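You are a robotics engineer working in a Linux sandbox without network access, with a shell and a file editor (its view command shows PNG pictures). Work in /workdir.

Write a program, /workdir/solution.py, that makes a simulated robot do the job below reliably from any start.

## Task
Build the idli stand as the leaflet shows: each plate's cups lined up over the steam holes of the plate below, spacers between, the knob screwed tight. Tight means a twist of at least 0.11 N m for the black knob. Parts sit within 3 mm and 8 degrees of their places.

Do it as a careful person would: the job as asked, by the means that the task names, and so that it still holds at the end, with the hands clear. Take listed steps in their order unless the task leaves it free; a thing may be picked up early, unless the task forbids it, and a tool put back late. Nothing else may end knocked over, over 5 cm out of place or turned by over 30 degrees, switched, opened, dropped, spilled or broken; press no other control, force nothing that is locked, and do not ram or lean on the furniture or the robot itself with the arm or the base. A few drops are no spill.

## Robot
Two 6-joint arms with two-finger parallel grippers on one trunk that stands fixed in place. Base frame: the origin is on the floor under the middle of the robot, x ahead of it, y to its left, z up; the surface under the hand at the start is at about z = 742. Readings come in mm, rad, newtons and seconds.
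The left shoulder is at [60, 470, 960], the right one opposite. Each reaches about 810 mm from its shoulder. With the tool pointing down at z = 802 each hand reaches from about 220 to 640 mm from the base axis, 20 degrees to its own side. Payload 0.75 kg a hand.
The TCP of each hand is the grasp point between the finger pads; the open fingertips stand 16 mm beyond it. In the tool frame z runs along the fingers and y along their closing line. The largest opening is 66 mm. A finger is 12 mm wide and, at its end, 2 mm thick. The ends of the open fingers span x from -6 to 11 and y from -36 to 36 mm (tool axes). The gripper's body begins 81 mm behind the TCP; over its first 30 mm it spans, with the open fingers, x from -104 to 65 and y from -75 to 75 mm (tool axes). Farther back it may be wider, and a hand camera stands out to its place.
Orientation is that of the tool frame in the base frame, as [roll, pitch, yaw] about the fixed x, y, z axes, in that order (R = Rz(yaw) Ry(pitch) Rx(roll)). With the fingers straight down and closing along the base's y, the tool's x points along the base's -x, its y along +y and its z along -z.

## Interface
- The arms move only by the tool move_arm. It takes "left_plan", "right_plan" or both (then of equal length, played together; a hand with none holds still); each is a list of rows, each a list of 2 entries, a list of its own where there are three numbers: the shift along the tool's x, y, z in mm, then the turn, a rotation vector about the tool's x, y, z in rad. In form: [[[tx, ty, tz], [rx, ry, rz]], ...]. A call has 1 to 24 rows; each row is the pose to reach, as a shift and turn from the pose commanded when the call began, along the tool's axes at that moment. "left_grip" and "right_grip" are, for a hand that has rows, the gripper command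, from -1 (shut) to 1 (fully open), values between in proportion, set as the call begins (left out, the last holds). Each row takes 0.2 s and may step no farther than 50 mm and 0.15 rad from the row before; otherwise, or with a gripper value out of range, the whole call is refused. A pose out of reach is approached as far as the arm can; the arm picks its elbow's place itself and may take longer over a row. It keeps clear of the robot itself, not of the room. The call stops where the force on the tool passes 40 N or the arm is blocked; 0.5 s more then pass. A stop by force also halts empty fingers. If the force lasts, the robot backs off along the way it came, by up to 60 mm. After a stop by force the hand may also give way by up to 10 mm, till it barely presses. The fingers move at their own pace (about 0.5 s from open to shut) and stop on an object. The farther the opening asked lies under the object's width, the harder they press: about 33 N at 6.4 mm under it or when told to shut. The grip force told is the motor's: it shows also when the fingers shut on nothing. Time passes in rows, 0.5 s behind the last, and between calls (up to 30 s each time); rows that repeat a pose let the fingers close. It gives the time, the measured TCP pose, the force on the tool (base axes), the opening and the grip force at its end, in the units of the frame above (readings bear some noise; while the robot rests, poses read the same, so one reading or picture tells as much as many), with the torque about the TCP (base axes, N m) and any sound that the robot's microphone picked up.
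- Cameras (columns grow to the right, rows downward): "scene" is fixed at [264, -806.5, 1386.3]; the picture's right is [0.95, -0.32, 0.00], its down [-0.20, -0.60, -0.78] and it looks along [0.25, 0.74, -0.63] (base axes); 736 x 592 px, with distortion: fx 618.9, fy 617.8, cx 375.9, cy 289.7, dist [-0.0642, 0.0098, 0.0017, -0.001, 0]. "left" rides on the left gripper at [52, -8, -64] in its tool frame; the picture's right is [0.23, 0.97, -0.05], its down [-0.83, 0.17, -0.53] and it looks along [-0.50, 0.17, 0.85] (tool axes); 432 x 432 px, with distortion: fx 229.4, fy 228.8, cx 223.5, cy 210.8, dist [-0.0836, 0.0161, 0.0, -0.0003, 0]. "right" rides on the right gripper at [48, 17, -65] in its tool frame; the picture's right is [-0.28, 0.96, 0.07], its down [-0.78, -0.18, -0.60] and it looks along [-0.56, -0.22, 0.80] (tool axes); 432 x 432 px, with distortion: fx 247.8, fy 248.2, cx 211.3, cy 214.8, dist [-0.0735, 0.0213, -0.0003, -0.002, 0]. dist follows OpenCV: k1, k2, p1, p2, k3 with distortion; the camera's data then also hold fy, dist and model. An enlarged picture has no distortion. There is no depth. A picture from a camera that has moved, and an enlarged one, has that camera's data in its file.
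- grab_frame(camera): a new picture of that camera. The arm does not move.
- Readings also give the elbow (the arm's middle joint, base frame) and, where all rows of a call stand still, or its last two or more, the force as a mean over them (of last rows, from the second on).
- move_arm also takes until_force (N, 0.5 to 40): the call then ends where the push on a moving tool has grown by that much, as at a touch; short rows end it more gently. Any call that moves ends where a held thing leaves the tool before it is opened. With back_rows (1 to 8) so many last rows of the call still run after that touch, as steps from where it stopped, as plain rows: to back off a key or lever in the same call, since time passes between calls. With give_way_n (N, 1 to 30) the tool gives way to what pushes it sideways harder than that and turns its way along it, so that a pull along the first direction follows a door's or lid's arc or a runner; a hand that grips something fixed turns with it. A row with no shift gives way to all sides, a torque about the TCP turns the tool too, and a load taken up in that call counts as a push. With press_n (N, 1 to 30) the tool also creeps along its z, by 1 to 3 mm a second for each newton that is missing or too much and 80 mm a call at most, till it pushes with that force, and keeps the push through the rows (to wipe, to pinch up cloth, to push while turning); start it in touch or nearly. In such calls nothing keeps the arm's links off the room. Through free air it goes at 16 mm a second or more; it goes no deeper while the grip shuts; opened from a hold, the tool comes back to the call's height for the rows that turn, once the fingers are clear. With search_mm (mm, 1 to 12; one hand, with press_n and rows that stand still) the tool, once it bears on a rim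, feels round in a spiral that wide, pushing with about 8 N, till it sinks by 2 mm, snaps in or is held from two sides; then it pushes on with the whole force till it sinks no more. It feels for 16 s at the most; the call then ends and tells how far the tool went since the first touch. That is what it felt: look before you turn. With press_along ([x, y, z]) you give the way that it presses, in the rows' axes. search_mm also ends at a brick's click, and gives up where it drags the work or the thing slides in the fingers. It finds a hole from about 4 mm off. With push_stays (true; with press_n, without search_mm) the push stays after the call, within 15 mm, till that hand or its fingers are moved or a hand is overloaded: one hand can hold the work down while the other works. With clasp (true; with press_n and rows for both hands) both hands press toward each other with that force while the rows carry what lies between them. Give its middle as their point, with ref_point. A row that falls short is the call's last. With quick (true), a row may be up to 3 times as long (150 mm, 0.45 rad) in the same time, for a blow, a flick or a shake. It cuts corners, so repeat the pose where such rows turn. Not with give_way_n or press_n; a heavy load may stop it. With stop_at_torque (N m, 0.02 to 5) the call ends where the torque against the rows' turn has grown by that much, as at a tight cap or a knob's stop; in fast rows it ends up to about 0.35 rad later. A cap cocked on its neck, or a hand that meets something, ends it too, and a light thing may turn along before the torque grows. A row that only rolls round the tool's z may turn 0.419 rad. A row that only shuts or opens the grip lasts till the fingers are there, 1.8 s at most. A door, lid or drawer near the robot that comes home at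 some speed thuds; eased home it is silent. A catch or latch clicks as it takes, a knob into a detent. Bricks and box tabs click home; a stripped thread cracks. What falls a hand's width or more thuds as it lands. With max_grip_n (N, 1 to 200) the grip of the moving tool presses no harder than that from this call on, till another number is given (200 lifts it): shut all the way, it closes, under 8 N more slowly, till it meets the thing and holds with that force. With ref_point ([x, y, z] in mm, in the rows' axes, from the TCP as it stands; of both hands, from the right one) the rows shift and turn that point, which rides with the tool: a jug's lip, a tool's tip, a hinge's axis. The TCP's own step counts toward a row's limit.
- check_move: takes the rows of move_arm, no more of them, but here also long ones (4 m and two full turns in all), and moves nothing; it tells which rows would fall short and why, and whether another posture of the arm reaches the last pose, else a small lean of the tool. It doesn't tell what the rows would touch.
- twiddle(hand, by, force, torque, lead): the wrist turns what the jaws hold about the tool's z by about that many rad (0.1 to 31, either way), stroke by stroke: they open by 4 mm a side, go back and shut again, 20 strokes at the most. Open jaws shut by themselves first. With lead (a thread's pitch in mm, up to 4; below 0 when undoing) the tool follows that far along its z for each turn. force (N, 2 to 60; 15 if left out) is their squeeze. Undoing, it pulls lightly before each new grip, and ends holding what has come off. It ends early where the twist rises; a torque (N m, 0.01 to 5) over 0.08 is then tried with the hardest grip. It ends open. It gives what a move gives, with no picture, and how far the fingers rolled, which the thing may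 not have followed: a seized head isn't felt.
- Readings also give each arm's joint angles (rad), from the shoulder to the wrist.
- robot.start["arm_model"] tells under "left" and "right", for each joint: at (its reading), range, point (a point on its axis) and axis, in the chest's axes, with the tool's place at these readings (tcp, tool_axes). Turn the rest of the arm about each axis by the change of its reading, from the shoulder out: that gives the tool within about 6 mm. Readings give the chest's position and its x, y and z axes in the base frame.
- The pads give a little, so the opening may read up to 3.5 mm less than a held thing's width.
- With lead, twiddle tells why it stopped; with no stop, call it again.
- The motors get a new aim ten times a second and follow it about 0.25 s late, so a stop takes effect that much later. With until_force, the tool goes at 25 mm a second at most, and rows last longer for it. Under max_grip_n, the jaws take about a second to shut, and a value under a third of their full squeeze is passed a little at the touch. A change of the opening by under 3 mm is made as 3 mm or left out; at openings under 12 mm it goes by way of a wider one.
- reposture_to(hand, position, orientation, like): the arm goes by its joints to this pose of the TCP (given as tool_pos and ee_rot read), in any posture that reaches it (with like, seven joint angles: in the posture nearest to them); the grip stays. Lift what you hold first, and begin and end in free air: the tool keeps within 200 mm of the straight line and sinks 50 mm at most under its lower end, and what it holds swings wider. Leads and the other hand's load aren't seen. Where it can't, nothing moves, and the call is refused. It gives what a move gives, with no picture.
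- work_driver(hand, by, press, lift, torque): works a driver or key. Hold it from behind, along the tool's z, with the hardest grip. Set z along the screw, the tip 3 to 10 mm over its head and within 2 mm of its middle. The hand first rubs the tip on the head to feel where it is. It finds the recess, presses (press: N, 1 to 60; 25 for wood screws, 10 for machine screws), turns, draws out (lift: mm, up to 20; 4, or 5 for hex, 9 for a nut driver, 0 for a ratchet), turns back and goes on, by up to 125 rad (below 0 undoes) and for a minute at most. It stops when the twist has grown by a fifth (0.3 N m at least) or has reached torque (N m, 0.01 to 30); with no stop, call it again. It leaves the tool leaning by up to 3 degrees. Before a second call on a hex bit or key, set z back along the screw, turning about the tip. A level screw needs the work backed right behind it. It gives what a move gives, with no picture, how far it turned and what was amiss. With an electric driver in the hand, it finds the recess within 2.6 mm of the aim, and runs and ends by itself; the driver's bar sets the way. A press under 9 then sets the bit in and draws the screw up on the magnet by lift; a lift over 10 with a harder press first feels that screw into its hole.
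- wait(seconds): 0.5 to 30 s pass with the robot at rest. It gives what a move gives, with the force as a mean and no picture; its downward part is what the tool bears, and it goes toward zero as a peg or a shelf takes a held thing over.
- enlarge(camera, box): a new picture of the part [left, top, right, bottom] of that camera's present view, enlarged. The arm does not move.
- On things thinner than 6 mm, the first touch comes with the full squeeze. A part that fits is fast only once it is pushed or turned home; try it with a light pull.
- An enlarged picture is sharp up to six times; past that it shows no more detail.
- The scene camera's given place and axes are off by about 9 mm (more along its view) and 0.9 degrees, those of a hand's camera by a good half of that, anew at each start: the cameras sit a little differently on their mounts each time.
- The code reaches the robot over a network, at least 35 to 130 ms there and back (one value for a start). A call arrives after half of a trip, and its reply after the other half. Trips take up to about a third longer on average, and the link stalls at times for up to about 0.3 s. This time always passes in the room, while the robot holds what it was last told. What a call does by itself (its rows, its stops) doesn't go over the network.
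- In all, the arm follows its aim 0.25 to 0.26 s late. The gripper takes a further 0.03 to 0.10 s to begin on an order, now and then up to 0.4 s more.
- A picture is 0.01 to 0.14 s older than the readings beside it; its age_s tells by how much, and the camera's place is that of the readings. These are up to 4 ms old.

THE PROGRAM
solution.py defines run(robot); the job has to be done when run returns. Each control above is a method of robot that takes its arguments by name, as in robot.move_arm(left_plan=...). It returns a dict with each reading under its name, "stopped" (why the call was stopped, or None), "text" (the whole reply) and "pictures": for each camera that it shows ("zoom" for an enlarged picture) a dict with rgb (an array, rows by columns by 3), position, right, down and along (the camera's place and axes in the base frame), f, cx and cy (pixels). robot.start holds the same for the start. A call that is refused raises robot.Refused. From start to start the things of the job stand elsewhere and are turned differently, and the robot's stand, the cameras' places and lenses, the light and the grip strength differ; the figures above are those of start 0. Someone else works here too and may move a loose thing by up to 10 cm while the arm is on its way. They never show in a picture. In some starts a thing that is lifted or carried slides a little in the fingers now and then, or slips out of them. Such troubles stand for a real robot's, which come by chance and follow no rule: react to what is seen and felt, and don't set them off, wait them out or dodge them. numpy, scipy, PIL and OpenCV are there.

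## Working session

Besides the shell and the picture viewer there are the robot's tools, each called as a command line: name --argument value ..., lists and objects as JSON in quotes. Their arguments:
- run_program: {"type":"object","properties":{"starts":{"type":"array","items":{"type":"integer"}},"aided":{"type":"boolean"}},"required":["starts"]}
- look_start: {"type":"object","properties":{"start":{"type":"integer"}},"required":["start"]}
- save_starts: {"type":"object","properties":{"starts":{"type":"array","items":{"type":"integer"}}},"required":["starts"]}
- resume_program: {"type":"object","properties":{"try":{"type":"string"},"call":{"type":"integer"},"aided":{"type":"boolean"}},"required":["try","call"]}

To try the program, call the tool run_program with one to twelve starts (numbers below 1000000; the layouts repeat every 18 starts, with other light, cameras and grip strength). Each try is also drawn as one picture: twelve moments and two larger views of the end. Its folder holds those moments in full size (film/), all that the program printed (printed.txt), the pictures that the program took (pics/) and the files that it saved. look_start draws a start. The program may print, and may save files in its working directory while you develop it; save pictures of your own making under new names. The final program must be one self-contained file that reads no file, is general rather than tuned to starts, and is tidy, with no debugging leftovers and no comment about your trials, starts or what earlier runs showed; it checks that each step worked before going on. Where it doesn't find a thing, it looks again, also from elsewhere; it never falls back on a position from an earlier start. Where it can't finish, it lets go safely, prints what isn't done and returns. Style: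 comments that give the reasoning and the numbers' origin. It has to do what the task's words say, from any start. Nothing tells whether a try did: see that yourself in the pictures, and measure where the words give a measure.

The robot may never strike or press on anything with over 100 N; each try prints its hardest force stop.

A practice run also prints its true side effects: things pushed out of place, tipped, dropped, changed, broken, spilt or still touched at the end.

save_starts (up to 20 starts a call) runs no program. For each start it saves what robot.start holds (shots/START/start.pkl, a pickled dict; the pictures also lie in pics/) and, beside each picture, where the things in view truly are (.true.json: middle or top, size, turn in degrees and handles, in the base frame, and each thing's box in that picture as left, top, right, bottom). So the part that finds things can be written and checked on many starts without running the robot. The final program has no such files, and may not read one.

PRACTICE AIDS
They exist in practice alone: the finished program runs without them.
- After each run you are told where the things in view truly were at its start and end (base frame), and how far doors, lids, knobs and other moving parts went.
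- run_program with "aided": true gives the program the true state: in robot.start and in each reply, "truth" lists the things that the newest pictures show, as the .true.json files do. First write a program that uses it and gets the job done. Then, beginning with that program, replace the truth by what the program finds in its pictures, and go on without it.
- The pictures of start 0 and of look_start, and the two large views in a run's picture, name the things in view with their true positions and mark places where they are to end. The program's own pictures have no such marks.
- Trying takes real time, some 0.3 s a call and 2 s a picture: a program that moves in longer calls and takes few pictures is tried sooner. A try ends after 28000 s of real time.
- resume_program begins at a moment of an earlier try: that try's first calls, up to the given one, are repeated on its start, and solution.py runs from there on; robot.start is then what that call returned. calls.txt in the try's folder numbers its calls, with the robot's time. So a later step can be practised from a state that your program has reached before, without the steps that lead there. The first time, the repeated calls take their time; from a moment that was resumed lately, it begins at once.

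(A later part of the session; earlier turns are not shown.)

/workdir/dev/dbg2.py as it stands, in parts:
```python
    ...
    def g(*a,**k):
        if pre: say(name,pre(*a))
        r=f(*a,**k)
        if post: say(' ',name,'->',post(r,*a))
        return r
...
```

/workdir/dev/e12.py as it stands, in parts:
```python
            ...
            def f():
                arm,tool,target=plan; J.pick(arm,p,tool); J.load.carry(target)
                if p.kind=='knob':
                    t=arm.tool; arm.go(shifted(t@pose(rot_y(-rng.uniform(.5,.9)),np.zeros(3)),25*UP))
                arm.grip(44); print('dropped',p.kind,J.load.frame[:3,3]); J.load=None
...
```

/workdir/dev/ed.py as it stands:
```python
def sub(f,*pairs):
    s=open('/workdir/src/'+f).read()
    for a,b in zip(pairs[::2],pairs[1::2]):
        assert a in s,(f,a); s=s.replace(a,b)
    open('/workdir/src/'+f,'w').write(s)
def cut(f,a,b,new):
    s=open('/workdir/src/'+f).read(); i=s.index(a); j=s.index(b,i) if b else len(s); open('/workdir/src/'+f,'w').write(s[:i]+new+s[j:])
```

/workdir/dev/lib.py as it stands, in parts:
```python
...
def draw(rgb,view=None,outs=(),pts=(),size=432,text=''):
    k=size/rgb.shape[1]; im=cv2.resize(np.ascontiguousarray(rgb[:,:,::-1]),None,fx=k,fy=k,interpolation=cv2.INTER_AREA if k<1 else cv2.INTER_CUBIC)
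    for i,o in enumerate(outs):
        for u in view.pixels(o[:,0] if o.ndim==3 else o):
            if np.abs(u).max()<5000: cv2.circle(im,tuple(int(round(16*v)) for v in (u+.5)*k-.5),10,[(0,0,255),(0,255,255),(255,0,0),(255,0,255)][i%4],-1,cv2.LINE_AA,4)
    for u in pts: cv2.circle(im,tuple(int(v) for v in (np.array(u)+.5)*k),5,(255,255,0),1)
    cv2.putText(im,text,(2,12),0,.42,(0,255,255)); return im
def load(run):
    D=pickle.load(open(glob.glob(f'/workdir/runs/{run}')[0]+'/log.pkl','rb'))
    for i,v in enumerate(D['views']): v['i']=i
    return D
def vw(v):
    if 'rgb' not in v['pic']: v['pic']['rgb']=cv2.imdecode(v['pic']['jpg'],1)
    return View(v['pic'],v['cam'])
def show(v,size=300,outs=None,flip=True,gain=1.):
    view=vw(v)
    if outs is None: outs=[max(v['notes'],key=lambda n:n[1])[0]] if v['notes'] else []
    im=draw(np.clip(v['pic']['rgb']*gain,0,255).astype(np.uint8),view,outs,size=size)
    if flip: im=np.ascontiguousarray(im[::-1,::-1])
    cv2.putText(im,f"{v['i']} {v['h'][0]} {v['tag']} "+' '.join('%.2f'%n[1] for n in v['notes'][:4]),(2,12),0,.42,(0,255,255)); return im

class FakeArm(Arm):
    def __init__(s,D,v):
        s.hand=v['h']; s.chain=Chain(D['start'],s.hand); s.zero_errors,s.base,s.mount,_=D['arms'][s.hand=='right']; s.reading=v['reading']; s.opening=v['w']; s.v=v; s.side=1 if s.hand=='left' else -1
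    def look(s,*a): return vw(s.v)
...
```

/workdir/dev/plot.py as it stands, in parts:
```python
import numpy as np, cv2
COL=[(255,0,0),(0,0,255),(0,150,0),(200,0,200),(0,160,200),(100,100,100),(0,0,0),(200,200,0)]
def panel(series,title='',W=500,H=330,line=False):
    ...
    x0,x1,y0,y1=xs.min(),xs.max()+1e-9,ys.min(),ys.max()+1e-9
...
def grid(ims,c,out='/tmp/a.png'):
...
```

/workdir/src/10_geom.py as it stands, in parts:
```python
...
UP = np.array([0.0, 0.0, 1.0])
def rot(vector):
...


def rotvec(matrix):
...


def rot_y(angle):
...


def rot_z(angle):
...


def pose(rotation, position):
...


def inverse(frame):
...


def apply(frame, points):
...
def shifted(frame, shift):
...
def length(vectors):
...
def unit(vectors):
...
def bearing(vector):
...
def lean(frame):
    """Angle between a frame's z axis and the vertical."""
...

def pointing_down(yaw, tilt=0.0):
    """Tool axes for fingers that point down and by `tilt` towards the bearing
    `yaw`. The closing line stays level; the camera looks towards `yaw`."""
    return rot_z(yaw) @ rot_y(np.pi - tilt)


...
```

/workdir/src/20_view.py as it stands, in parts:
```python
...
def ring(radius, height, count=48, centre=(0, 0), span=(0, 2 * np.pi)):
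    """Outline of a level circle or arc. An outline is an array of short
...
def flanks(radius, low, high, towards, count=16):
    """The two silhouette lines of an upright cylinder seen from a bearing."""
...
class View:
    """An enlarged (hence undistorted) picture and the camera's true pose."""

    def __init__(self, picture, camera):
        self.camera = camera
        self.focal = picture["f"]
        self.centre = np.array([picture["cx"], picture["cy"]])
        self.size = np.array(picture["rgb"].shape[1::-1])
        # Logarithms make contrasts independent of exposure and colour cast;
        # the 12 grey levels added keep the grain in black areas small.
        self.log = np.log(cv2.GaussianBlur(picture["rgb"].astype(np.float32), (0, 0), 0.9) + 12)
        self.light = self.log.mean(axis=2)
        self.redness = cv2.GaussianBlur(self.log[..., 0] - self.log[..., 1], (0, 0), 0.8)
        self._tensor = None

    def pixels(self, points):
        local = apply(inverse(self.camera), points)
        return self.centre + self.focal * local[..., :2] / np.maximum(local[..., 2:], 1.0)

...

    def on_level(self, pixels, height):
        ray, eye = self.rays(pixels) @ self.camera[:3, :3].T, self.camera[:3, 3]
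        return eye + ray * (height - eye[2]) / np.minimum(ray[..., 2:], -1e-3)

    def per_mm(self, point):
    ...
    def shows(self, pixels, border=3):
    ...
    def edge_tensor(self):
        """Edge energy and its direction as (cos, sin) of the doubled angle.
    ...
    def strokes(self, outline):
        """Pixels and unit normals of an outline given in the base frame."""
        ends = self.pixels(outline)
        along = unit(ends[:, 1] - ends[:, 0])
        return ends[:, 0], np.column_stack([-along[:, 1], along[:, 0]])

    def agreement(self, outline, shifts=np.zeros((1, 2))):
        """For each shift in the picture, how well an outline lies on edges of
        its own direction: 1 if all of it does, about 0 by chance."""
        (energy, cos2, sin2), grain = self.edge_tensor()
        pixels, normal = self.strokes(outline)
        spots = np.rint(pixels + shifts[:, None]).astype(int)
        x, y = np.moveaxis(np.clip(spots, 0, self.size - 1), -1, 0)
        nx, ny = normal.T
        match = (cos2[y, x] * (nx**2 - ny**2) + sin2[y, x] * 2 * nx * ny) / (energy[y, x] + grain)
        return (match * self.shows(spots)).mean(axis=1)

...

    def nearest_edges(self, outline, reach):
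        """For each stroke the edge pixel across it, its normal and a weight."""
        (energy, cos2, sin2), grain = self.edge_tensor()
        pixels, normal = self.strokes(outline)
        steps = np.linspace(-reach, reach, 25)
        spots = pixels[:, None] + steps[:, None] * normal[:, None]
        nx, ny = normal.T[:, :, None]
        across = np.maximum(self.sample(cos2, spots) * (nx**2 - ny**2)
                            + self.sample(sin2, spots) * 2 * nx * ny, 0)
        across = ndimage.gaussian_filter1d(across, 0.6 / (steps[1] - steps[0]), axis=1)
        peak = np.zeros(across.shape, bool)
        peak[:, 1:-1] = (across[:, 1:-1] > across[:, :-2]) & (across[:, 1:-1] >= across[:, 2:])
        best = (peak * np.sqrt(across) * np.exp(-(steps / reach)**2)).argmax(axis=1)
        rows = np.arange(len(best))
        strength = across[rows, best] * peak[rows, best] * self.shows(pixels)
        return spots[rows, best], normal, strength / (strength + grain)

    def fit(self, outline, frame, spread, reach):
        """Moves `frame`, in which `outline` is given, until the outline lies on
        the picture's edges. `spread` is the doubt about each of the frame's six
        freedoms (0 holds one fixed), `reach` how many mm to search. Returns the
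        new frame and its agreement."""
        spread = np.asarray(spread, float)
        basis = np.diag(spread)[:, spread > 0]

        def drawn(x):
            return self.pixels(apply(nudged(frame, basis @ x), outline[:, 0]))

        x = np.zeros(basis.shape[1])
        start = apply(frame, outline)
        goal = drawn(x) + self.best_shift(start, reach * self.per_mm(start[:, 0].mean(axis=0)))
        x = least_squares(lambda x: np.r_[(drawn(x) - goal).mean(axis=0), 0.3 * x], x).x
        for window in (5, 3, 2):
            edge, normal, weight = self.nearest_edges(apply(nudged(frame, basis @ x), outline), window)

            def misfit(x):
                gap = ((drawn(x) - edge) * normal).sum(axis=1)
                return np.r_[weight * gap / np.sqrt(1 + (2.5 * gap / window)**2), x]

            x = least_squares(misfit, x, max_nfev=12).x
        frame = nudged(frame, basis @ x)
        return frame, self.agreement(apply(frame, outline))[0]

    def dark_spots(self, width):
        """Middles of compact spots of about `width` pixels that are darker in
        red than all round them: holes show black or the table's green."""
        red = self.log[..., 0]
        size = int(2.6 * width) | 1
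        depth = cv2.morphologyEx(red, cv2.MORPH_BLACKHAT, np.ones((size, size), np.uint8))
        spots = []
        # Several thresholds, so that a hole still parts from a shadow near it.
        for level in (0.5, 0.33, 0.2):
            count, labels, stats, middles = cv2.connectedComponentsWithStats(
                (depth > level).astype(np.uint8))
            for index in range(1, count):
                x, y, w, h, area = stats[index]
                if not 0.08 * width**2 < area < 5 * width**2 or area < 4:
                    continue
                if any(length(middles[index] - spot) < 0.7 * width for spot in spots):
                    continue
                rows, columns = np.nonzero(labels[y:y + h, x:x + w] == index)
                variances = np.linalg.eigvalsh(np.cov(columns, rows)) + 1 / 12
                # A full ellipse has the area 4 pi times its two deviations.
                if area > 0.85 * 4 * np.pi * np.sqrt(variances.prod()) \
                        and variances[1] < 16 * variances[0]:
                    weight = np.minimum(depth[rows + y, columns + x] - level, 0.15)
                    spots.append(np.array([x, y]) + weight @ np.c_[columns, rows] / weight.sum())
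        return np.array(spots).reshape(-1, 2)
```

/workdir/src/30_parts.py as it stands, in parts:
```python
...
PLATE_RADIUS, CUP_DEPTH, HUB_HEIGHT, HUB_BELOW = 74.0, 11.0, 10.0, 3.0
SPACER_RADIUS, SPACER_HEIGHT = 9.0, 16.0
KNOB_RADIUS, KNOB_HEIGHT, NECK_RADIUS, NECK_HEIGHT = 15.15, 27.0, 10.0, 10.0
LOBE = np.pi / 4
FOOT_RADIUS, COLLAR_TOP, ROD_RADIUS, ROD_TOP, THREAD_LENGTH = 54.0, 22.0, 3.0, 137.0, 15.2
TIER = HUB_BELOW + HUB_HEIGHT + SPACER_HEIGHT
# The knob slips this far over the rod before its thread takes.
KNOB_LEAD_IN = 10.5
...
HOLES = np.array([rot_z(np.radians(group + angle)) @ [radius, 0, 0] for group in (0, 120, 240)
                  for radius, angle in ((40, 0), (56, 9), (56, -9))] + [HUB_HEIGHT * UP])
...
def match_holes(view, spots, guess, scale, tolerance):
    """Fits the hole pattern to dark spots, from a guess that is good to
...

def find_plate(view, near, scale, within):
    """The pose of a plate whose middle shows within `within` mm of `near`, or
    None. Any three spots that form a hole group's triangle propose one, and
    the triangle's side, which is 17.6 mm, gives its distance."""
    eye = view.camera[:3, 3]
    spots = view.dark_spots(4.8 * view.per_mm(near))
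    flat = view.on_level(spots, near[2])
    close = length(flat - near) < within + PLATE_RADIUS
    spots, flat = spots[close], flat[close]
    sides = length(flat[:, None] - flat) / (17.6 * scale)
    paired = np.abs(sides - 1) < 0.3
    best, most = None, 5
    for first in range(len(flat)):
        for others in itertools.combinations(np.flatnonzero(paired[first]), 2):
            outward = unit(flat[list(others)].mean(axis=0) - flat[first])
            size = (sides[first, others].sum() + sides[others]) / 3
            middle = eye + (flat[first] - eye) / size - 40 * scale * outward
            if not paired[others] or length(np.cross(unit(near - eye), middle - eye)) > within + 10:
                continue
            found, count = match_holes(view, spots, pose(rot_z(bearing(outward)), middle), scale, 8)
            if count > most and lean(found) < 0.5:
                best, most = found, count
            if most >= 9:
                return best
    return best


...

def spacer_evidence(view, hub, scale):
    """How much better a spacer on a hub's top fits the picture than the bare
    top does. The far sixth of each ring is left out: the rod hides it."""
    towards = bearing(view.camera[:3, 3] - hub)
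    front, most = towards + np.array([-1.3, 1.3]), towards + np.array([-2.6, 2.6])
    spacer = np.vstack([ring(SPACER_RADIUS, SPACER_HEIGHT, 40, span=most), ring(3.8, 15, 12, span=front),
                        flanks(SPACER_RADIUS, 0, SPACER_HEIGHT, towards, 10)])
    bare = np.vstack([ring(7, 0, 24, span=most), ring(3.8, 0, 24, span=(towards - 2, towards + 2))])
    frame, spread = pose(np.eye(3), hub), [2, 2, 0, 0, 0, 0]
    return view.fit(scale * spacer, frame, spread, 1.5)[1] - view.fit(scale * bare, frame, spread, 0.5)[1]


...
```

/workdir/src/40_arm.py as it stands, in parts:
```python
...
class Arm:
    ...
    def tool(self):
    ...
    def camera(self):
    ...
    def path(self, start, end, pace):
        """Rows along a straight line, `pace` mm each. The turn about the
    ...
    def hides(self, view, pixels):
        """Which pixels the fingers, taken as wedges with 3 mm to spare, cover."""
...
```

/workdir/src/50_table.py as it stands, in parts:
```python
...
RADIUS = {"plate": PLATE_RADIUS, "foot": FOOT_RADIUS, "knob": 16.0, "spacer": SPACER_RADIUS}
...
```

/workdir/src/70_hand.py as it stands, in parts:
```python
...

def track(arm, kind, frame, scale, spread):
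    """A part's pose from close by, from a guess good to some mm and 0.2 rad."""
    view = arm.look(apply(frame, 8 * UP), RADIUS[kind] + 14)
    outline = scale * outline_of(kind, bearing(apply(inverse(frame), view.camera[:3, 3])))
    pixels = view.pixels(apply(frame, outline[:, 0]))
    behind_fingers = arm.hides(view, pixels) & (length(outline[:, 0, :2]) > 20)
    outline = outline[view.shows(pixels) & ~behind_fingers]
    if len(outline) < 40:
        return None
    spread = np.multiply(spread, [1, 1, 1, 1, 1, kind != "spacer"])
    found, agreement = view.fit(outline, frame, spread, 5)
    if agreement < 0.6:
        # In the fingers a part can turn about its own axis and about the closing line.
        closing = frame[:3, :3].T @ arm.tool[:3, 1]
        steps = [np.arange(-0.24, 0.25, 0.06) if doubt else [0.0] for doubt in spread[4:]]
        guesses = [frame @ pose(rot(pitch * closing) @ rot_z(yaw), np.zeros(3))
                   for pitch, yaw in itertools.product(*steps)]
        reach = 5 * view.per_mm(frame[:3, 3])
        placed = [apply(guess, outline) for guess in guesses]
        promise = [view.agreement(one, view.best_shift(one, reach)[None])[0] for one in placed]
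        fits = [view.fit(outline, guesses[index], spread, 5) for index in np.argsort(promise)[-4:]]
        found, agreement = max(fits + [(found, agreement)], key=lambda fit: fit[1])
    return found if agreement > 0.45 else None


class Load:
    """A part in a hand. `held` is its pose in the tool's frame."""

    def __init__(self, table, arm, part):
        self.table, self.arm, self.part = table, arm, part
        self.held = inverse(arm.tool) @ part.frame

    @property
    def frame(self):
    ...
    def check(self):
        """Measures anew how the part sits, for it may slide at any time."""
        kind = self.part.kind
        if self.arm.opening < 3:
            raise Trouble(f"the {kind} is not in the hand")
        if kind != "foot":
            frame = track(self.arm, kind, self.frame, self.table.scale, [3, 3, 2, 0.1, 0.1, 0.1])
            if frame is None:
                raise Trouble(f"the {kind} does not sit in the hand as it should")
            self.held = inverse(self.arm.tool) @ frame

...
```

View /tmp/a.png

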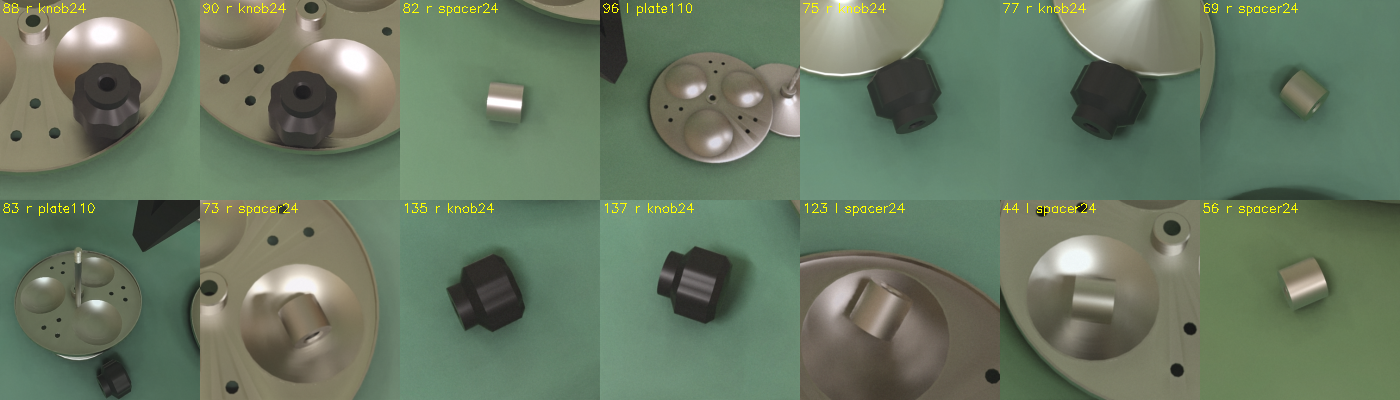

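```bash
cd /workdir/dev && cp -r ../src /workdir/cache/src_025 && cat > /tmp/e.py <<'EOF'
import sys; sys.path.insert(0,'/workdir/dev')
from ed import *
sub('10_geom.py','''def pointing_down(''','''def slanted(axis):
    """Axes whose z is `axis` and whose y is level."""
    return rot_z(bearing(axis)) @ rot_y(np.arccos(np.clip(axis[2], -1, 1)))


def directions(spacing, most):
    """Unit vectors about `spacing` rad apart, up to `most` rad from the vertical."""
    return [rot_z(yaw) @ rot_y(tilt) @ UP for tilt in np.linspace(0, most, round(most / spacing) + 1)
            for yaw in np.linspace(0, 2 * np.pi, int(2 * np.pi * np.sin(tilt) / spacing) + 1, endpoint=False)]


def pointing_down(''')
sub('20_view.py','''    def __init__(self, picture, camera):
        self.camera = camera
''','''    def __init__(self, picture, camera, blur=0.9):
        self.picture, self.camera, self.eye, self.blur = picture, camera, camera[:3, 3], blur
''','(0, 0), 0.9) + 12)','(0, 0), blur) + 12)','''    def pixels(self, points):''','''    def blurred(self, blur):
        """Wider edges, for a search in wider steps."""
        return View(self.picture, self.camera, blur)

    def pixels(self, points):''',
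'''        ray, eye = self.rays(pixels) @ self.camera[:3, :3].T, self.camera[:3, 3]
        return eye + ray * (height - eye[2]) / np.minimum(ray[..., 2:], -1e-3)
''','''        """Where the pixels' sight lines meet a plane."""
        rays = self.rays(pixels) @ self.camera[:3, :3].T
        return self.eye + rays * ((point - self.eye) @ normal) / np.minimum(rays @ normal, -1e-3)[..., None]
''','def on_level(self, pixels, height):','def on_plane(self, pixels, point, normal):',
'''        along = unit(ends[:, 1] - ends[:, 0])
        return ends[:, 0], np.column_stack([-along[:, 1], along[:, 0]])
''','''        along = unit(ends[..., 1, :] - ends[..., 0, :])
        return ends[..., 0, :], along[..., ::-1] * [-1, 1]
''')
cut('20_view.py','    def agreement(','    def nearest_edges','''    def agreement(self, outline, shift=0.0):
        """How well an outline, shifted in the picture, lies on edges of its own
        direction: 1 if all of it does, about 0 by chance. Takes many at once."""
        (energy, cos2, sin2), grain = self.edge_tensor()
        pixels, normal = self.strokes(outline)
        spots = np.rint(pixels + shift).astype(int)
        x, y = np.moveaxis(np.clip(spots, 0, self.size - 1), -1, 0)
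        nx, ny = np.moveaxis(normal, -1, 0)
        match = (cos2[y, x] * (nx**2 - ny**2) + sin2[y, x] * 2 * nx * ny) / (energy[y, x] + grain)
        return (match * self.shows(spots)).mean(axis=-1)

    def best_shift(self, outline, reach):
        steps = np.arange(-reach, reach + 0.1, max(1.7 * self.blur, reach / 40))
        shifts = np.stack(np.meshgrid(steps, steps), axis=-1).reshape(-1, 2)
        shifts = shifts[length(shifts) <= reach + 1.1]
        return shifts[self.agreement(outline, shifts[:, None]).argmax()]

''')
sub('20_view.py','''    def fit(self, outline, frame, spread, reach):
        """Moves `frame`, in which `outline` is given, until the outline lies on
        the picture's edges. `spread` is the doubt about each of the frame's six
        freedoms (0 holds one fixed), `reach` how many mm to search. Returns the
        new frame and its agreement."""
''','''    def fit(self, outline, guess, spread, reach, axes=np.eye(3)):
        """Moves the frame `guess`, in which `outline` is given, until the outline
        lies on the picture's edges. `spread` is the doubt about its shifts along and
        turns about `axes` (0 holds one fixed), `reach` how many mm to search.
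        Returns the new frame and its agreement."""
        frame = pose(axes, guess[:3, 3])
        inner = inverse(frame) @ guess
        outline = apply(inner, outline)
''','return frame, self.agreement(apply(frame, outline))[0]','return frame @ inner, self.agreement(apply(frame, outline))',
'''    def dark_spots(self, width):
        """Middles of compact spots of about `width` pixels that are darker in
        red than all round them: holes show black or the table's green."""
        red = self.log[..., 0]
        size = int(2.6 * width) | 1
        depth = cv2.morphologyEx(red, cv2.MORPH_BLACKHAT, np.ones((size, size), np.uint8))
        spots = []
        # Several thresholds, so that a hole still parts from a shadow near it.
        for level in (0.5, 0.33, 0.2):
''','''    def spots(self, width):
        """Middles of compact spots of about `width` pixels that stand out in red:
        holes show black, the table's green or a highlight on the plate below."""
        window = np.ones((int(2.6 * width) | 1,) * 2, np.uint8)
        dark, bright = (cv2.morphologyEx(self.log[..., 0], way, window)
                        for way in (cv2.MORPH_BLACKHAT, cv2.MORPH_TOPHAT))
        spots = []
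        # Several thresholds, so that a hole still parts from a shadow near it.
        for depth, level in ((dark, 0.5), (dark, 0.33), (dark, 0.2), (bright, 0.25)):
''')
cut('30_parts.py','def find_plate(','def spacer_evidence','''def propose_plate(view, spots, near, normal, scale, within):
    """The pose with a given normal that puts most holes on spots, and about how
    many. Any two spots, taken for any two holes, fix its middle, its yaw and (by
    its size) its distance. Points of the plane are complex numbers here."""
    plane = pose(slanted(normal), near)
    seen = apply(inverse(plane), view.on_plane(spots, near, normal)) @ [1, 1j, 0]
    seen, model = seen[abs(seen) < within + PLATE_RADIUS][:25], scale * HOLES[:9] @ [1, 1j, 0]
    first, second, hole, other = np.indices((len(seen), len(seen), 3, 6)).reshape(4, -1)
    turns = (seen[second] - seen[first]) / (model[other + 3] - model[hole])
    middles = seen[first] - turns * model[hole]
    fitting = (abs(abs(turns) - 1) < 0.3) & (abs(middles) < within + 15)
    if not fitting.any():
        return plane, 0.0
    turns, middles = turns[fitting], middles[fitting]
    gaps = abs((middles[:, None] + turns[:, None] * model)[..., None] - seen).min(axis=2)
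    hits = np.exp(-(gaps / 4)**2).sum(axis=1)
    turn, middle = turns[hits.argmax()], middles[hits.argmax()]
    place = view.eye + (apply(plane, [middle.real, middle.imag, 0]) - view.eye) / abs(turn)
    return pose(plane[:3, :3] @ rot_z(np.angle(turn)), place), hits.max()


def find_plate(view, near, scale, within, most_lean=0.0):
    """The pose of a plate whose middle shows within `within` mm of `near`, or
    None. The holes look the same from both sides; rim and hub tell which is up."""
    spots = view.spots(4.8 * view.per_mm(near))
    proposals = [propose_plate(view, spots, near, normal, scale, within)
                 for normal in directions(0.2, most_lean) if normal @ unit(view.eye - near) > 0.35]
    for guess, hits in sorted(proposals, key=lambda proposal: -proposal[1])[:4]:
        found, count = match_holes(view, spots, guess, scale, 6) if hits > 4 else (guess, 0)
        if count >= 6:
            sides = [found, found @ pose(rot([np.pi, 0, 0]), np.zeros(3))]
            coarse = view.blurred(1.8)
            agreements = [coarse.agreement(apply(side, outline_of("plate", side, view, scale))) for side in sides]
            if max(agreements) > 0.3:
                return sides[int(np.argmax(agreements))]
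    return None


def lobes(angle):
    return KNOB_RADIUS + 0.72 * np.cos(8 * angle)


def chamfer(angle):
    return 0.82 * lobes(angle)


def unhidden(outline, eye, heights, radii):
    """The strokes that a round body with this profile does not hide."""
    sights = outline[:, :1] + np.arange(1, 30)[:, None] * unit(eye - outline[:, :1])
    inside = length(sights[..., :2]) < np.interp(sights[..., 2], heights, radii, 0, 0) - 0.2
    return outline[~inside.any(axis=1)]


def outline_of(kind, frame, view, scale):
    """The edges of a part that show in a view, in the part's frame. For all but
    plates and the rod's top this lies in the middle of the underside."""
    eye = apply(inverse(frame), view.eye) / scale
    towards = bearing(eye)
    if kind == "plate":
        edges = [ring(2.5, 0, 10, hole) for hole in HOLES[:9]] \\
            + [ring(26.8, 0, 20, -1.04 * hole) for hole in HOLES[:9:3]] \\
            + [ring(PLATE_RADIUS, 4.0, 72), ring(3.8, HUB_HEIGHT if eye[2] > 0 else -HUB_BELOW, 24)]
    elif kind == "spacer":
        edges = [ring(SPACER_RADIUS, SPACER_HEIGHT, 40), ring(SPACER_RADIUS, 0, 32),
                 ring(4.8, SPACER_HEIGHT * (eye[2] > 0), int(20 * abs(unit(eye)[2]))),
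                 flanks(SPACER_RADIUS, 0, SPACER_HEIGHT, towards, int(14 * length(unit(eye)[:2])**2))]
        edges = [unhidden(np.vstack(edges), eye, [0, SPACER_HEIGHT], [SPACER_RADIUS] * 2)]
    elif kind == "knob":
        edges = [ring(chamfer, KNOB_HEIGHT, 40), ring(lobes, HEAD_TOP, 80), ring(lobes, HEAD_BOTTOM, 80),
                 ring(NECK_RADIUS, 0), ring(3.5, 0, 20 * (eye[2] < -0.5 * length(eye))),
                 flanks(KNOB_RADIUS, HEAD_BOTTOM, HEAD_TOP, towards, int(12 * length(unit(eye)[:2])**2))]
        edges = [unhidden(np.vstack(edges), eye, [0, 6.8, HEAD_BOTTOM, HEAD_TOP, KNOB_HEIGHT],
                          [NECK_RADIUS, NECK_RADIUS, lobes(LOBE / 2), lobes(LOBE / 2), chamfer(LOBE / 4)])]
    elif kind == "rod":
        edges = [flanks(2.9, -THREAD_LENGTH, -1.2, towards), ring(2.0, 0, 16),
                 ring(2.9, -THREAD_LENGTH, 10, span=(towards - 1.3, towards + 1.3))]
    else:
        edges = [ring(FOOT_RADIUS, 3.0, 64), ring(9.0, COLLAR_TOP, 20),
                 flanks(ROD_RADIUS, COLLAR_TOP, ROD_TOP, towards)]
    return scale * np.vstack(edges)


def best_fit(view, kind, guesses, scale, spread, reach):
    return max((view.fit(outline_of(kind, guess, view, scale), guess, spread, reach) for guess in guesses),
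               key=lambda fit: fit[1])


def lobe_guesses(frame):
    return [frame @ pose(rot_z(yaw), np.zeros(3)) for yaw in np.arange(4) * LOBE / 4]


def find_upright(view, kind, near, scale, within):
    """The pose of a part that stands within `within` mm of `near`, or None."""
    if kind == "plate":
        return find_plate(view, near, scale, within)
    guesses = [pose(np.eye(3), near)]
    if kind == "knob":
        guesses = lobe_guesses(guesses[0]) + lobe_guesses(pose(rot_y(np.pi), near + KNOB_HEIGHT * scale * UP))
    frame, agreement = best_fit(view, kind, guesses, scale, [30, 30, 0, 0, 0, 0.2 * (kind == "knob")], within)
    return frame if agreement > 0.55 and frame[2, 2] > 0 else None


def find_fallen(view, kind, near, scale, within):
    """Pose and agreement of a spacer or knob that lies any way up, with its
    middle showing within `within` mm of `near`."""
    per_mm, middle = view.per_mm(near), MIDDLE[kind] * scale * UP
    coarse, guesses = view.blurred(0.6 * per_mm), []
    for axis in directions(0.35, np.pi if kind == "knob" else np.pi / 2):
        frame = pose(slanted(axis), near - slanted(axis) @ middle)
        outline = apply(frame, outline_of(kind, frame, view, scale)[::2])
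        shift = coarse.best_shift(outline, within * per_mm)
        guesses.append((shifted(frame, view.camera[:3, :2] @ shift / per_mm), coarse.agreement(outline, shift)))
    guesses.sort(key=lambda guess: -guess[1])
    return best_fit(view, kind, [frame for frame, _ in guesses[:5]], scale, [2, 2, 2, 0.2, 0.2, 0.2], 1)


''')
sub('30_parts.py','''    towards = bearing(view.camera[:3, 3] - hub)
    fits = [view.fit(scale * outline_of("knob", towards - yaw), pose(rot_z(yaw), hub + 2 * UP),
                     [0.7, 0.7, 5, 0, 0, 0.2], 4) for yaw in np.arange(4) * LOBE / 4]
    return max(fits, key=lambda fit: fit[1])
''','''    return best_fit(view, "knob", lobe_guesses(pose(np.eye(3), hub + 2 * UP)), scale, [0.7, 0.7, 5, 0, 0, 0.2], 4)
''','view.camera[:3, 3]','view.eye','KNOB_RADIUS, KNOB_HEIGHT, NECK_RADIUS, NECK_HEIGHT = 15.15, 27.0, 10.0, 10.0','KNOB_RADIUS, KNOB_HEIGHT, NECK_RADIUS, HEAD_BOTTOM, HEAD_TOP = 15.15, 27.0, 10.0, 10.0, 23.8',
'''# The knob slips''','''MIDDLE = {"spacer": SPACER_HEIGHT / 2, "knob": (HEAD_BOTTOM + HEAD_TOP) / 2, "rod": 0.0}
# The knob slips''')
cut('70_hand.py','def track(','class Load:','''def track(arm, kind, frame, scale, held):
    """A part's pose from close by, or None. One on the table may have been
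    pushed by some mm; one that is `held` may have slid between the pads."""
    view = arm.look(apply(frame, 8 * UP), RADIUS[kind] + 14)
    outline = outline_of(kind, frame, view, scale)
    pixels = view.pixels(apply(frame, outline[:, 0]))
    # Between the fingers steel shows well against them, but the black knob does not.
    lost = arm.hides(view, pixels) & ((length(outline[:, 0, :2]) > 20) | (kind == "knob"))
    outline = outline[view.shows(pixels) & ~lost]
    if len(outline) < 40:
        return None
    if held:
        spread, axes = [3, 3, 2, 0.05, 0.1, 0.1], arm.tool[:3, :3]
        found, agreement = view.fit(outline, frame, spread, 3, axes)
        if agreement < 0.7:
            fits = [view.fit(outline, guess, spread, 1.5, axes)
                    for guess in likely_slides(view, outline[::2], frame, axes, kind == "plate")]
            found, agreement = max(fits + [(found, agreement)], key=lambda fit: fit[1])
    else:
        found, agreement = view.fit(outline, frame, [9, 9, 2 * (kind == "plate"), 0, 0, 0.1], 6)
    return found if agreement > 0.45 else None


def likely_slides(view, outline, frame, tool_axes, may_spin):
    """The most promising poses among all those that keep a part between the pads."""
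    angles, steps = np.arange(-0.3, 0.31, 0.05), np.arange(-7.5, 7.6, 1.25)
    shifts = np.array(list(itertools.product(steps, [0], steps))) @ tool_axes.T
    coarse, guesses = view.blurred(0.7 * view.per_mm(frame[:3, 3])), []
    for pitch, yaw in itertools.product(angles, angles if may_spin else [0.0]):
        turned = pose(rot(pitch * tool_axes[:, 1]) @ frame[:3, :3] @ rot_z(yaw), frame[:3, 3])
        promise = coarse.agreement(apply(turned, outline) + shifts[:, None, None])
        guesses.append((shifted(turned, shifts[promise.argmax()]), promise.max()))
    return [guess for guess, _ in sorted(guesses, key=lambda guess: -guess[1])[:4]]


''')
sub('70_hand.py','self.table.scale, [3, 3, 2, 0.1, 0.1, 0.1])','self.table.scale, held=True)')
EOF
python /tmp/e.py; cat > t1.py <<'EOF'
# plates: all inspect views + fallen plates
from lib import *
import time
bad=[]; n=0; t=time.time(); AG=[]
for s in (1,3,5,7,8,9,11,13):
    D=load(f'025_start{s}'); V=D['views']
    for v in V:
        if v['tag'] in('inspect','sight_plate') and v['radius']>80:
            tr=[x for x in v['truth'] or [] if 'plate' in x['name'] and length(np.array(x['centre'])-v['point'])<(16 if v['tag']=='inspect' else 40)]
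            if not tr or (v['tag']!='inspect' and v['i']%3): continue
            w=vw(v); f=find_plate(w,v['point'],D['scale'],15 if v['tag']=='inspect' else 40); n+=1
            if f is None or lean(f)>(.05 if v['tag']=='inspect' else .2): bad.append((s,v['i'],v['tag'],None if f is None else round(lean(f),2)))
            else: c=w.blurred(1.8); AG.append([c.agreement(apply(x,outline_of('plate',x,w,D['scale']))) for x in (f,f@pose(rot([np.pi,0,0]),np.zeros(3)))])
AG=np.array(AG); print(n,bad,time.time()-t,np.percentile(AG[:,0],[0,5,50]),np.percentile(AG[:,0]-AG[:,1],[0,5,50]))
for r,sel in (('026_start7',lambda v:v['tag']=='plate110'),('026_start9',lambda v:v['tag']=='plate110'),('025_start6',lambda v:v['tag']=='identify' and 168<v['i']<222),('025_start12',lambda v:v['tag']=='identify' and 234<v['i']<296)):
    D=load(r)
    for v in D['views']:
        if sel(v) and (r[2]=='6' or length(v['point'][:2]-[340,-30])<110):
            t=time.time(); f=find_plate(vw(v),v['point'],D['scale'],45,1.2); print(r,v['i'],None if f is None else (f[:3,3].round(),round(np.degrees(lean(f)))),'%.1fs'%(time.time()-t))
EOF
python t1.py
```

```text
230 [(1, 199, 'inspect', None), (1, 203, 'inspect', None), (1, 216, 'inspect', None), (1, 220, 'inspect', None), (3, 85, 'inspect', None), (3, 102, 'inspect', None), (3, 116, 'inspect', None), (3, 120, 'inspect', None), (3, 133, 'inspect', None), (3, 137, 'inspect', None), (3, 155, 'inspect', None), (3, 168, 'inspect', None), (3, 170, 'inspect', np.float64(3.11)), (3, 172, 'inspect', None), (5, 139, 'inspect', None), (7, 237, 'inspect', None), (8, 197, 'inspect', None), (8, 199, 'inspect', None), (8, 228, 'inspect', None), (8, 232, 'inspect', None), (8, 276, 'inspect', None), (8, 284, 'inspect', None), (8, 297, 'inspect', None), (8, 301, 'inspect',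 None), (9, 168, 'inspect', None), (9, 206, 'inspect', None), (9, 208, 'inspect', None), (9, 222, 'inspect', None), (9, 224, 'inspect', None), (11, 252, 'inspect', None), (13, 201, 'inspect', None), (13, 203, 'inspect', None), (13, 259, 'inspect', np.float64(3.11))] 11.855995178222656 [0.63 0.68 0.78] [0.01 0.03 0.1 ]
026_start7 96 (array([550.,  14., 750.]), 180) 0.2s
026_start7 97 (array([550.,  14., 750.]), 180) 0.2s
026_start7 98 (array([550.,  14., 750.]), 180) 0.3s
026_start9 83 (array([496., -40., 760.]), 13) 0.3s
026_start9 84 (array([496., -40., 759.]), 14) 0.1s
026_start9 85 (array([496., -40., 759.]), 13) 0.3s
025_start6 188 (array([392., -75., 787.]), 172) 0.4s
025_start6 194 (array([316., -43., 775.]), 34) 0.5s
025_start6 212 (array([315., -43., 775.]), 34) 0.5s
025_start6 215 (array([315., -43., 775.]), 34) 0.5s
025_start12 244 (array([354.,  24., 787.]), 33) 0.2s
025_start12 246 None 0.1s
025_start12 252 None 0.2s
025_start12 254 (array([354.,  24., 787.]), 33) 0.3s
025_start12 258 (array([354.,  24., 786.]), 33) 0.2s
025_start12 281 (array([354.,  24., 788.]), 34) 0.4s
025_start12 283 (array([308., -42., 800.]), 8) 0.4s
```

```bash
cd /workdir/dev && cat > t2.py <<'EOF'
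# held / approach tracking on logged views
from lib import *
import time
R={}; _f=View.fit; LOG=[]
def f(s,*a,**k):
    r=_f(s,*a,**k); LOG.append(r[1]); return r
View.fit=f
for s in (1,3,5,7,8,9,11,13):
    D=load(f'025_start{s}'); V=D['views']
    for v in V:
        if v['tag']=='track' and v['notes']:
            kind={88:'plate',23:'spacer',30:'knob'}[int(v['radius'])]; held=v['w']<28; LOG.clear(); g=v['notes'][0][3]; old=max(v['notes'],key=lambda n:n[1])
            a=FakeArm(D,v); r=track(a,kind,g,D['scale'],held); R.setdefault((kind,held),[]).append((max(LOG,default=0),old[1]))
            if r is None or length(r[:3,3]-old[2][:3,3])>.8 or max(LOG)<.55: print(s,v['i'],kind,held,np.round(LOG,2),'old %.2f'%old[1],None if r is None else (a.tool[:3,:3].T@(r[:3,3]-g[:3,3])).round(1),(a.tool[:3,:3].T@(old[2][:3,3]-g[:3,3])).round(1),None if r is None else np.degrees(a.tool[:3,:3].T@rotvec(r@inverse(g))).round())
for k,x in R.items(): print(k,len(x),np.percentile(x,[0,10,50],axis=0).T.ravel())
EOF
time python t2.py
```

```text
1 128 spacer False [0.] old 0.02 None [4.  2.3 0. ] None
1 194 plate False [0.75] old 0.88 [-0.4 -0.4  1.3] [ 0.2 -0.1 -0.7] [-0.  0.  0.]
1 198 plate True [0.53 0.57 0.63 0.54 0.53] old 0.60 [ 0.   0.  -0.7] [-0.3 -0.3  0.3] [ 0. -2. -0.]
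1 213 knob True [] old 0.68 None [ 0.4  0.1 -0.4] None
1 214 knob True [] old 0.65 None [0.1 0.  1.7] None
3 115 plate True [0.58 0.59 0.58 0.59 0.56] old 0.59 [-0.1 -0.7  1.2] [ 0.  -0.3  0.1] [-0.  2.  1.]
3 150 plate True [0.68 0.7  0.69 0.68 0.69] old 0.67 [0.1 0.1 0.1] [ 0.1  0.2 -0.7] [-0. -0.  0.]
5 165 plate True [0.23 0.6  0.53 0.61 0.58] old 0.18 [2.5 0.1 5.6] [ 1.7 -0.8  3.3] [-1.  0. -2.]
7 181 plate True [0.47 0.45 0.45 0.45 0.39] old 0.47 [0.  0.1 0.3] [0.  0.1 0.3] [-0. -0.  0.]
7 205 plate False [0.68] old 0.76 [0.  0.7 0.6] [ 0.1  0.2 -0.2] [0. 0. 0.]
7 209 plate True [0.53 0.52 0.52 0.53 0.45] old 0.53 [-0.1 -0.5 -0.4] [-0.  -0.5 -0.4] [-0. -2. -0.]
8 169 plate True [0.5 0.5 0.5 0.5 0.5] old 0.51 [ 0.1  0.1 -0.4] [ 0.1  0.1 -0.2] [-0. -1.  0.]
8 243 knob True [0.71] old 0.35 [1.2 0.1 1.8] [0.7 0.5 0.7] [ 0.  1. -0.]
13 167 plate True [0.64 0.63 0.64 0.63 0.64] old 0.64 [-0.2  0.2  0.2] [-0.2  0.3 -0.7] [ 0.  0. -0.]
('plate', False) 34 [0.68 0.74 0.9  0.72 0.77 0.9 ]
('plate', True) 88 [0.47 0.61 0.75 0.18 0.6  0.76]
('spacer', False) 30 [0.   0.78 0.85 0.02 0.82 0.88]
('spacer', True) 56 [0.57 0.68 0.82 0.64 0.75 0.85]
('knob', False) 12 [0.69 0.74 0.83 0.73 0.78 0.89]
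('knob', True) 24 [0.   0.67 0.83 0.35 0.48 0.74]
real	0m28.052s
user	0m27.050s
sys	0m0.259s
```

```bash
cd /workdir/dev && cat > /tmp/p.py <<'EOF'
import sys; sys.path.insert(0,'/workdir/dev')
from lib import *
L=[]
for r,ii in (('1',[199,216]),('3',[85,116,155]),('8',[197,276]),('9',[168,206]),('13',[201])):
    D=load('025_start'+r)
    for i in ii:
        v=D['views'][i]; w=vw(v); sp=w.spots(4.8*w.per_mm(v['point'])); g,h=propose_plate(w,sp,v['point'],UP,D['scale'],15); f,c=match_holes(w,sp,g,D['scale'],6)
        L.append(draw(v['pic']['rgb'],w,[apply(g,HOLES*D['scale'])],sp,280,f'{r} {i} {h:.1f} {c} next {D["views"][i+1]["tag"]}'))
grid(L,5)
EOF
python /tmp/p.py
```

```text
(no output)
```

View /tmp/a.png

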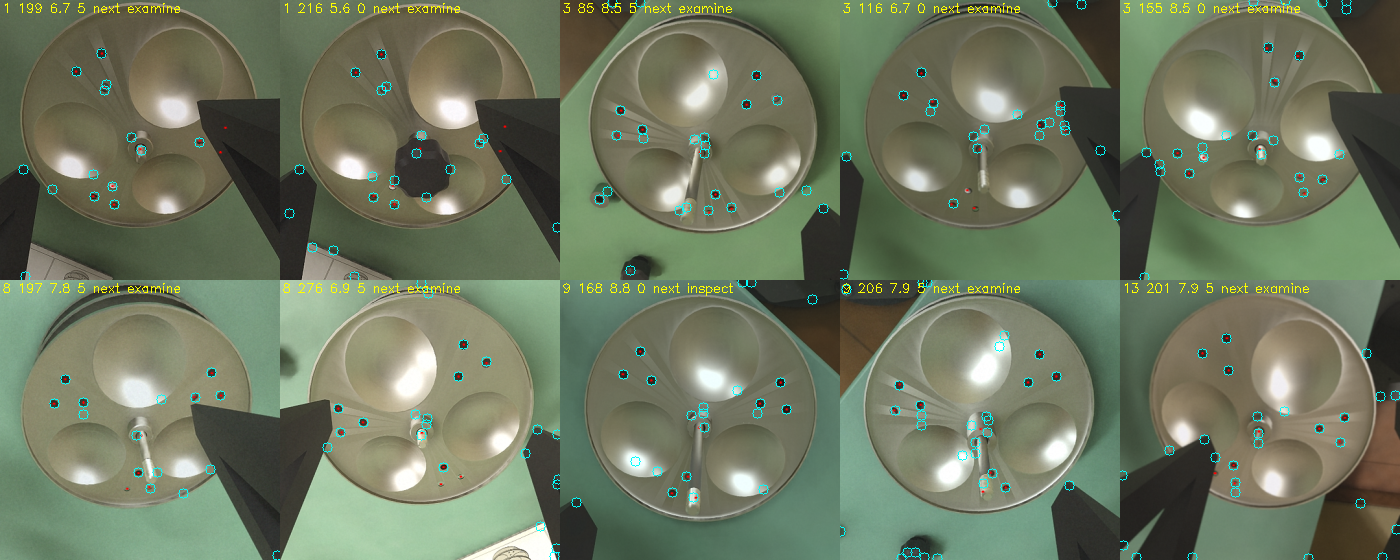

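```bash
cd /workdir/dev && cat > /tmp/e.py <<'EOF'
import sys; sys.path.insert(0,'/workdir/dev')
from ed import *
cut('30_parts.py','def find_plate(','def lobes(','''def side_up(view, frame, scale):
    """A plate's holes look the same from both sides, but its hub and rim do not."""
    sides = [frame, frame @ pose(rot([np.pi, 0, 0]), np.zeros(3))]
    rim = ring(PLATE_RADIUS, 4.0, 40)
    hubs = [[rim, ring(3.8, height, 20), ring(7.6, height, 20)] for height in (HUB_HEIGHT, -HUB_BELOW)]
    return sides[np.argmax([view.agreement(apply(side, scale * np.vstack(hub))) for side, hub in zip(sides, hubs)])]


def find_plate(view, near, scale, within, most_lean=0.0):
    """The pose of a plate whose middle shows within `within` mm of `near`, or None."""
    spots = view.spots(4.8 * view.per_mm(near))
    proposals = [propose_plate(view, spots, near, normal, scale, within)
                 for normal in directions(0.2, most_lean) if normal @ unit(view.eye - near) > 0.35]
    for guess, hits in sorted(proposals, key=lambda proposal: -proposal[1])[:4]:
        if hits > 3.5:
            frame, agreement = best_fit(view, "plate", [guess], scale, [3, 3, 5, 0.1, 0.1, 0.05], 1)
            # The holes' middles are more exact than the edges, unless they are half lit.
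            exact, count = match_holes(view, spots, frame if agreement > 0.5 else guess, scale,
                                       2 if agreement > 0.5 else 6)
            if count >= 7 or agreement > 0.5:
                return exact if count >= 7 else frame
    return None


''')
sub('70_hand.py','''    # Between the fingers steel shows well against them, but the black knob does not.
    lost = arm.hides(view, pixels) & ((length(outline[:, 0, :2]) > 20) | (kind == "knob"))
''','''    # Between the fingers steel shows well against them; the black knob's far side does not.
    far_side = outline[:, 0, :2] @ apply(inverse(frame), view.eye)[:2] < 0
    lost = arm.hides(view, pixels) & (far_side if kind == "knob" else length(outline[:, 0, :2]) > 20)
''','[9, 9, 2 * (kind == "plate"), 0, 0, 0.1], 6','[9, 9, 0, 0, 0, 0.1], 6')
EOF
python /tmp/e.py; sed -i "s/else: c=w.blurred.*/else: AG.append([side_up(w,f,D['scale'])[2,2],0]); Z.setdefault(v['tag'],[]).append(((f[2,3]-D['table'])\/D['scale']-25+14.5)%29-14.5 if v['tag']=='inspect' else side_up(w,f,D['scale'])[2,2])/; s/^bad=\[\];/Z={}; bad=[];/; s/np.percentile(AG\[:,0\]-AG\[:,1\],\[0,5,50\])/(AG[:,0]<0).sum(),{k:np.percentile(z,[0,5,50,95,100]) for k,z in Z.items()}/; s/round(np.degrees(lean(f)))/round(np.degrees(lean(side_up(vw(v),f,D['scale']))))/" t1.py; python t1.py | cut -c1-400; python t2.py | grep -E "knob|^\("; cat > t3.py <<'EOF'
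from lib import *
import time
L=[]
for s in (7,9,13,5,2):
    D=load(f'026_start{s}')
    for v in D['views']:
        if v['tag'] in('knob50','spacer50') and v['true']['centre'][2]>700:
            k=v['tag'][:-2]; w=vw(v); t=time.time(); f,a=find_fallen(w,k,v['point'],D['scale'],30); c=apply(f,(13.5 if k=='knob' else 8)*D['scale']*UP); tr=v['true']
            err=length(np.cross(unit(c-w.eye),tr['centre']-w.eye)); tl=np.degrees(lean(f)); e=abs(tl-tr['tilt']); e=min(e,abs(180-tl-tr['tilt'])) if k=='spacer' else e
            print(f"{k[0]}{tr['tilt']}z{tr['centre'][2]-D['table']:.0f}:{a:.2f}/{err:.0f}/{e:.0f}",end='  ')
            if a<.62 or e>15 or err>8: L.append(show(v,230,[apply(f,outline_of(k,f,w,D['scale']))]))
    print(time.time()-t)
grid(L[:12],6)
EOF
python t3.py
```

```text
230 [(1, 216, 'inspect', None)] 13.203264474868774 [-1.  -0.2  1. ] 12 {'inspect': array([-1.89, -0.71,  0.03,  0.72,  1.73]), 'sight_plate': array([1., 1., 1., 1., 1.])}
026_start7 96 (array([550.,  14., 750.]), 180) 0.2s
026_start7 97 (array([550.,  14., 750.]), 180) 0.3s
026_start7 98 (array([550.,  14., 750.]), 180) 0.3s
026_start9 83 (array([496., -40., 760.]), 13) 0.3s
026_start9 84 (array([496., -40., 759.]), 14) 0.1s
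026_start9 85 (array([496., -40., 759.]), 13) 0.3s
025_start6 188 (array([392., -75., 787.]), 8) 0.5s
025_start6 194 (array([316., -43., 775.]), 34) 0.6s
025_start6 212 (array([315., -43., 775.]), 34) 0.6s
025_start6 215 (array([315., -43., 775.]), 34) 0.5s
025_start12 244 (array([354.,  24., 787.]), 33) 0.2s
025_start12 246 None 0.2s
025_start12 252 (array([308., -42., 800.]), 173) 0.3s
025_start12 254 (array([354.,  24., 787.]), 33) 0.3s
025_start12 258 (array([354.,  24., 786.]), 33) 0.3s
025_start12 281 (array([354.,  24., 788.]), 34) 0.5s
025_start12 283 (array([308., -42., 800.]), 8) 0.5s
5 230 knob True [0.54 0.54 0.54 0.54 0.28] old 0.52 [-0.9  0.2  0.2] [-0.8  0.2  0.3] [-0.  0.  0.]
5 231 knob True [0.51 0.51 0.51 0.51 0.45] old 0.49 [0.5 0.  1. ] [0.6 0.  1.1] [0. 1. 0.]
8 243 knob True [0.56 0.56 0.56 0.56 0.26] old 0.35 [ 1.  -0.1  2.6] [0.7 0.5 0.7] [0. 2. 0.]
('plate', False) 34 [0.73 0.79 0.89 0.72 0.77 0.9 ]
('plate', True) 88 [0.47 0.61 0.75 0.18 0.6  0.76]
('spacer', False) 30 [0.   0.78 0.85 0.02 0.82 0.88]
('spacer', True) 56 [0.57 0.68 0.82 0.64 0.75 0.85]
('knob', False) 12 [0.69 0.74 0.83 0.73 0.78 0.89]
('knob', True) 24 [0.51 0.56 0.71 0.35 0.48 0.74]
s0z8:0.86/3/0  s0z8:0.87/2/1  s0z8:0.91/3/0  s0z8:0.87/2/0  s0z8:0.85/2/0  s0z8:0.83/2/0  s90z8:0.74/3/1  s90z8:0.80/2/1  s90z8:0.69/3/3  k180z24:0.75/2/0  k180z24:0.74/2/0  k180z24:0.77/2/0  2.0622897148132324
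s0z7:0.88/3/0  s0z7:0.94/3/19  s0z7:0.91/3/0  s0z7:0.90/3/0  s0z7:0.93/3/19  s0z7:0.94/3/0  s90z7:0.70/3/18  s90z7:0.74/3/1  s90z7:0.69/2/0  k90z13:0.47/4/73  k90z13:0.47/5/68  k90z13:0.39/3/67  1.731891393661499
s0z17:0.71/5/0  s0z17:0.53/25/71  s0z17:0.63/6/0  s0z7:0.90/6/0  s0z7:0.93/5/0  s0z7:0.89/6/0  s90z9:0.72/9/0  s90z9:0.68/9/0  s90z9:0.77/10/1  0.49300503730773926
s0z7:0.84/3/1  s0z7:0.85/3/20  s0z7:0.88/3/21  s120z12:0.61/12/13  s120z12:0.30/16/34  s120z12:0.57/8/26  s0z18:0.74/5/0  s0z18:0.67/5/0  s0z18:0.72/5/1  k90z13:0.30/8/48  k90z13:0.29/5/72  k90z13:0.40/4/70  1.9079961776733398
s90z9:0.50/19/25  s90z9:0.43/7/23  s90z9:0.37/1/3  s0z7:0.70/2/0  s0z7:0.80/2/1  s0z7:0.81/3/1  s90z7:0.73/5/0  s90z7:0.70/6/2  s90z7:0.73/6/1  0.4724123477935791
```

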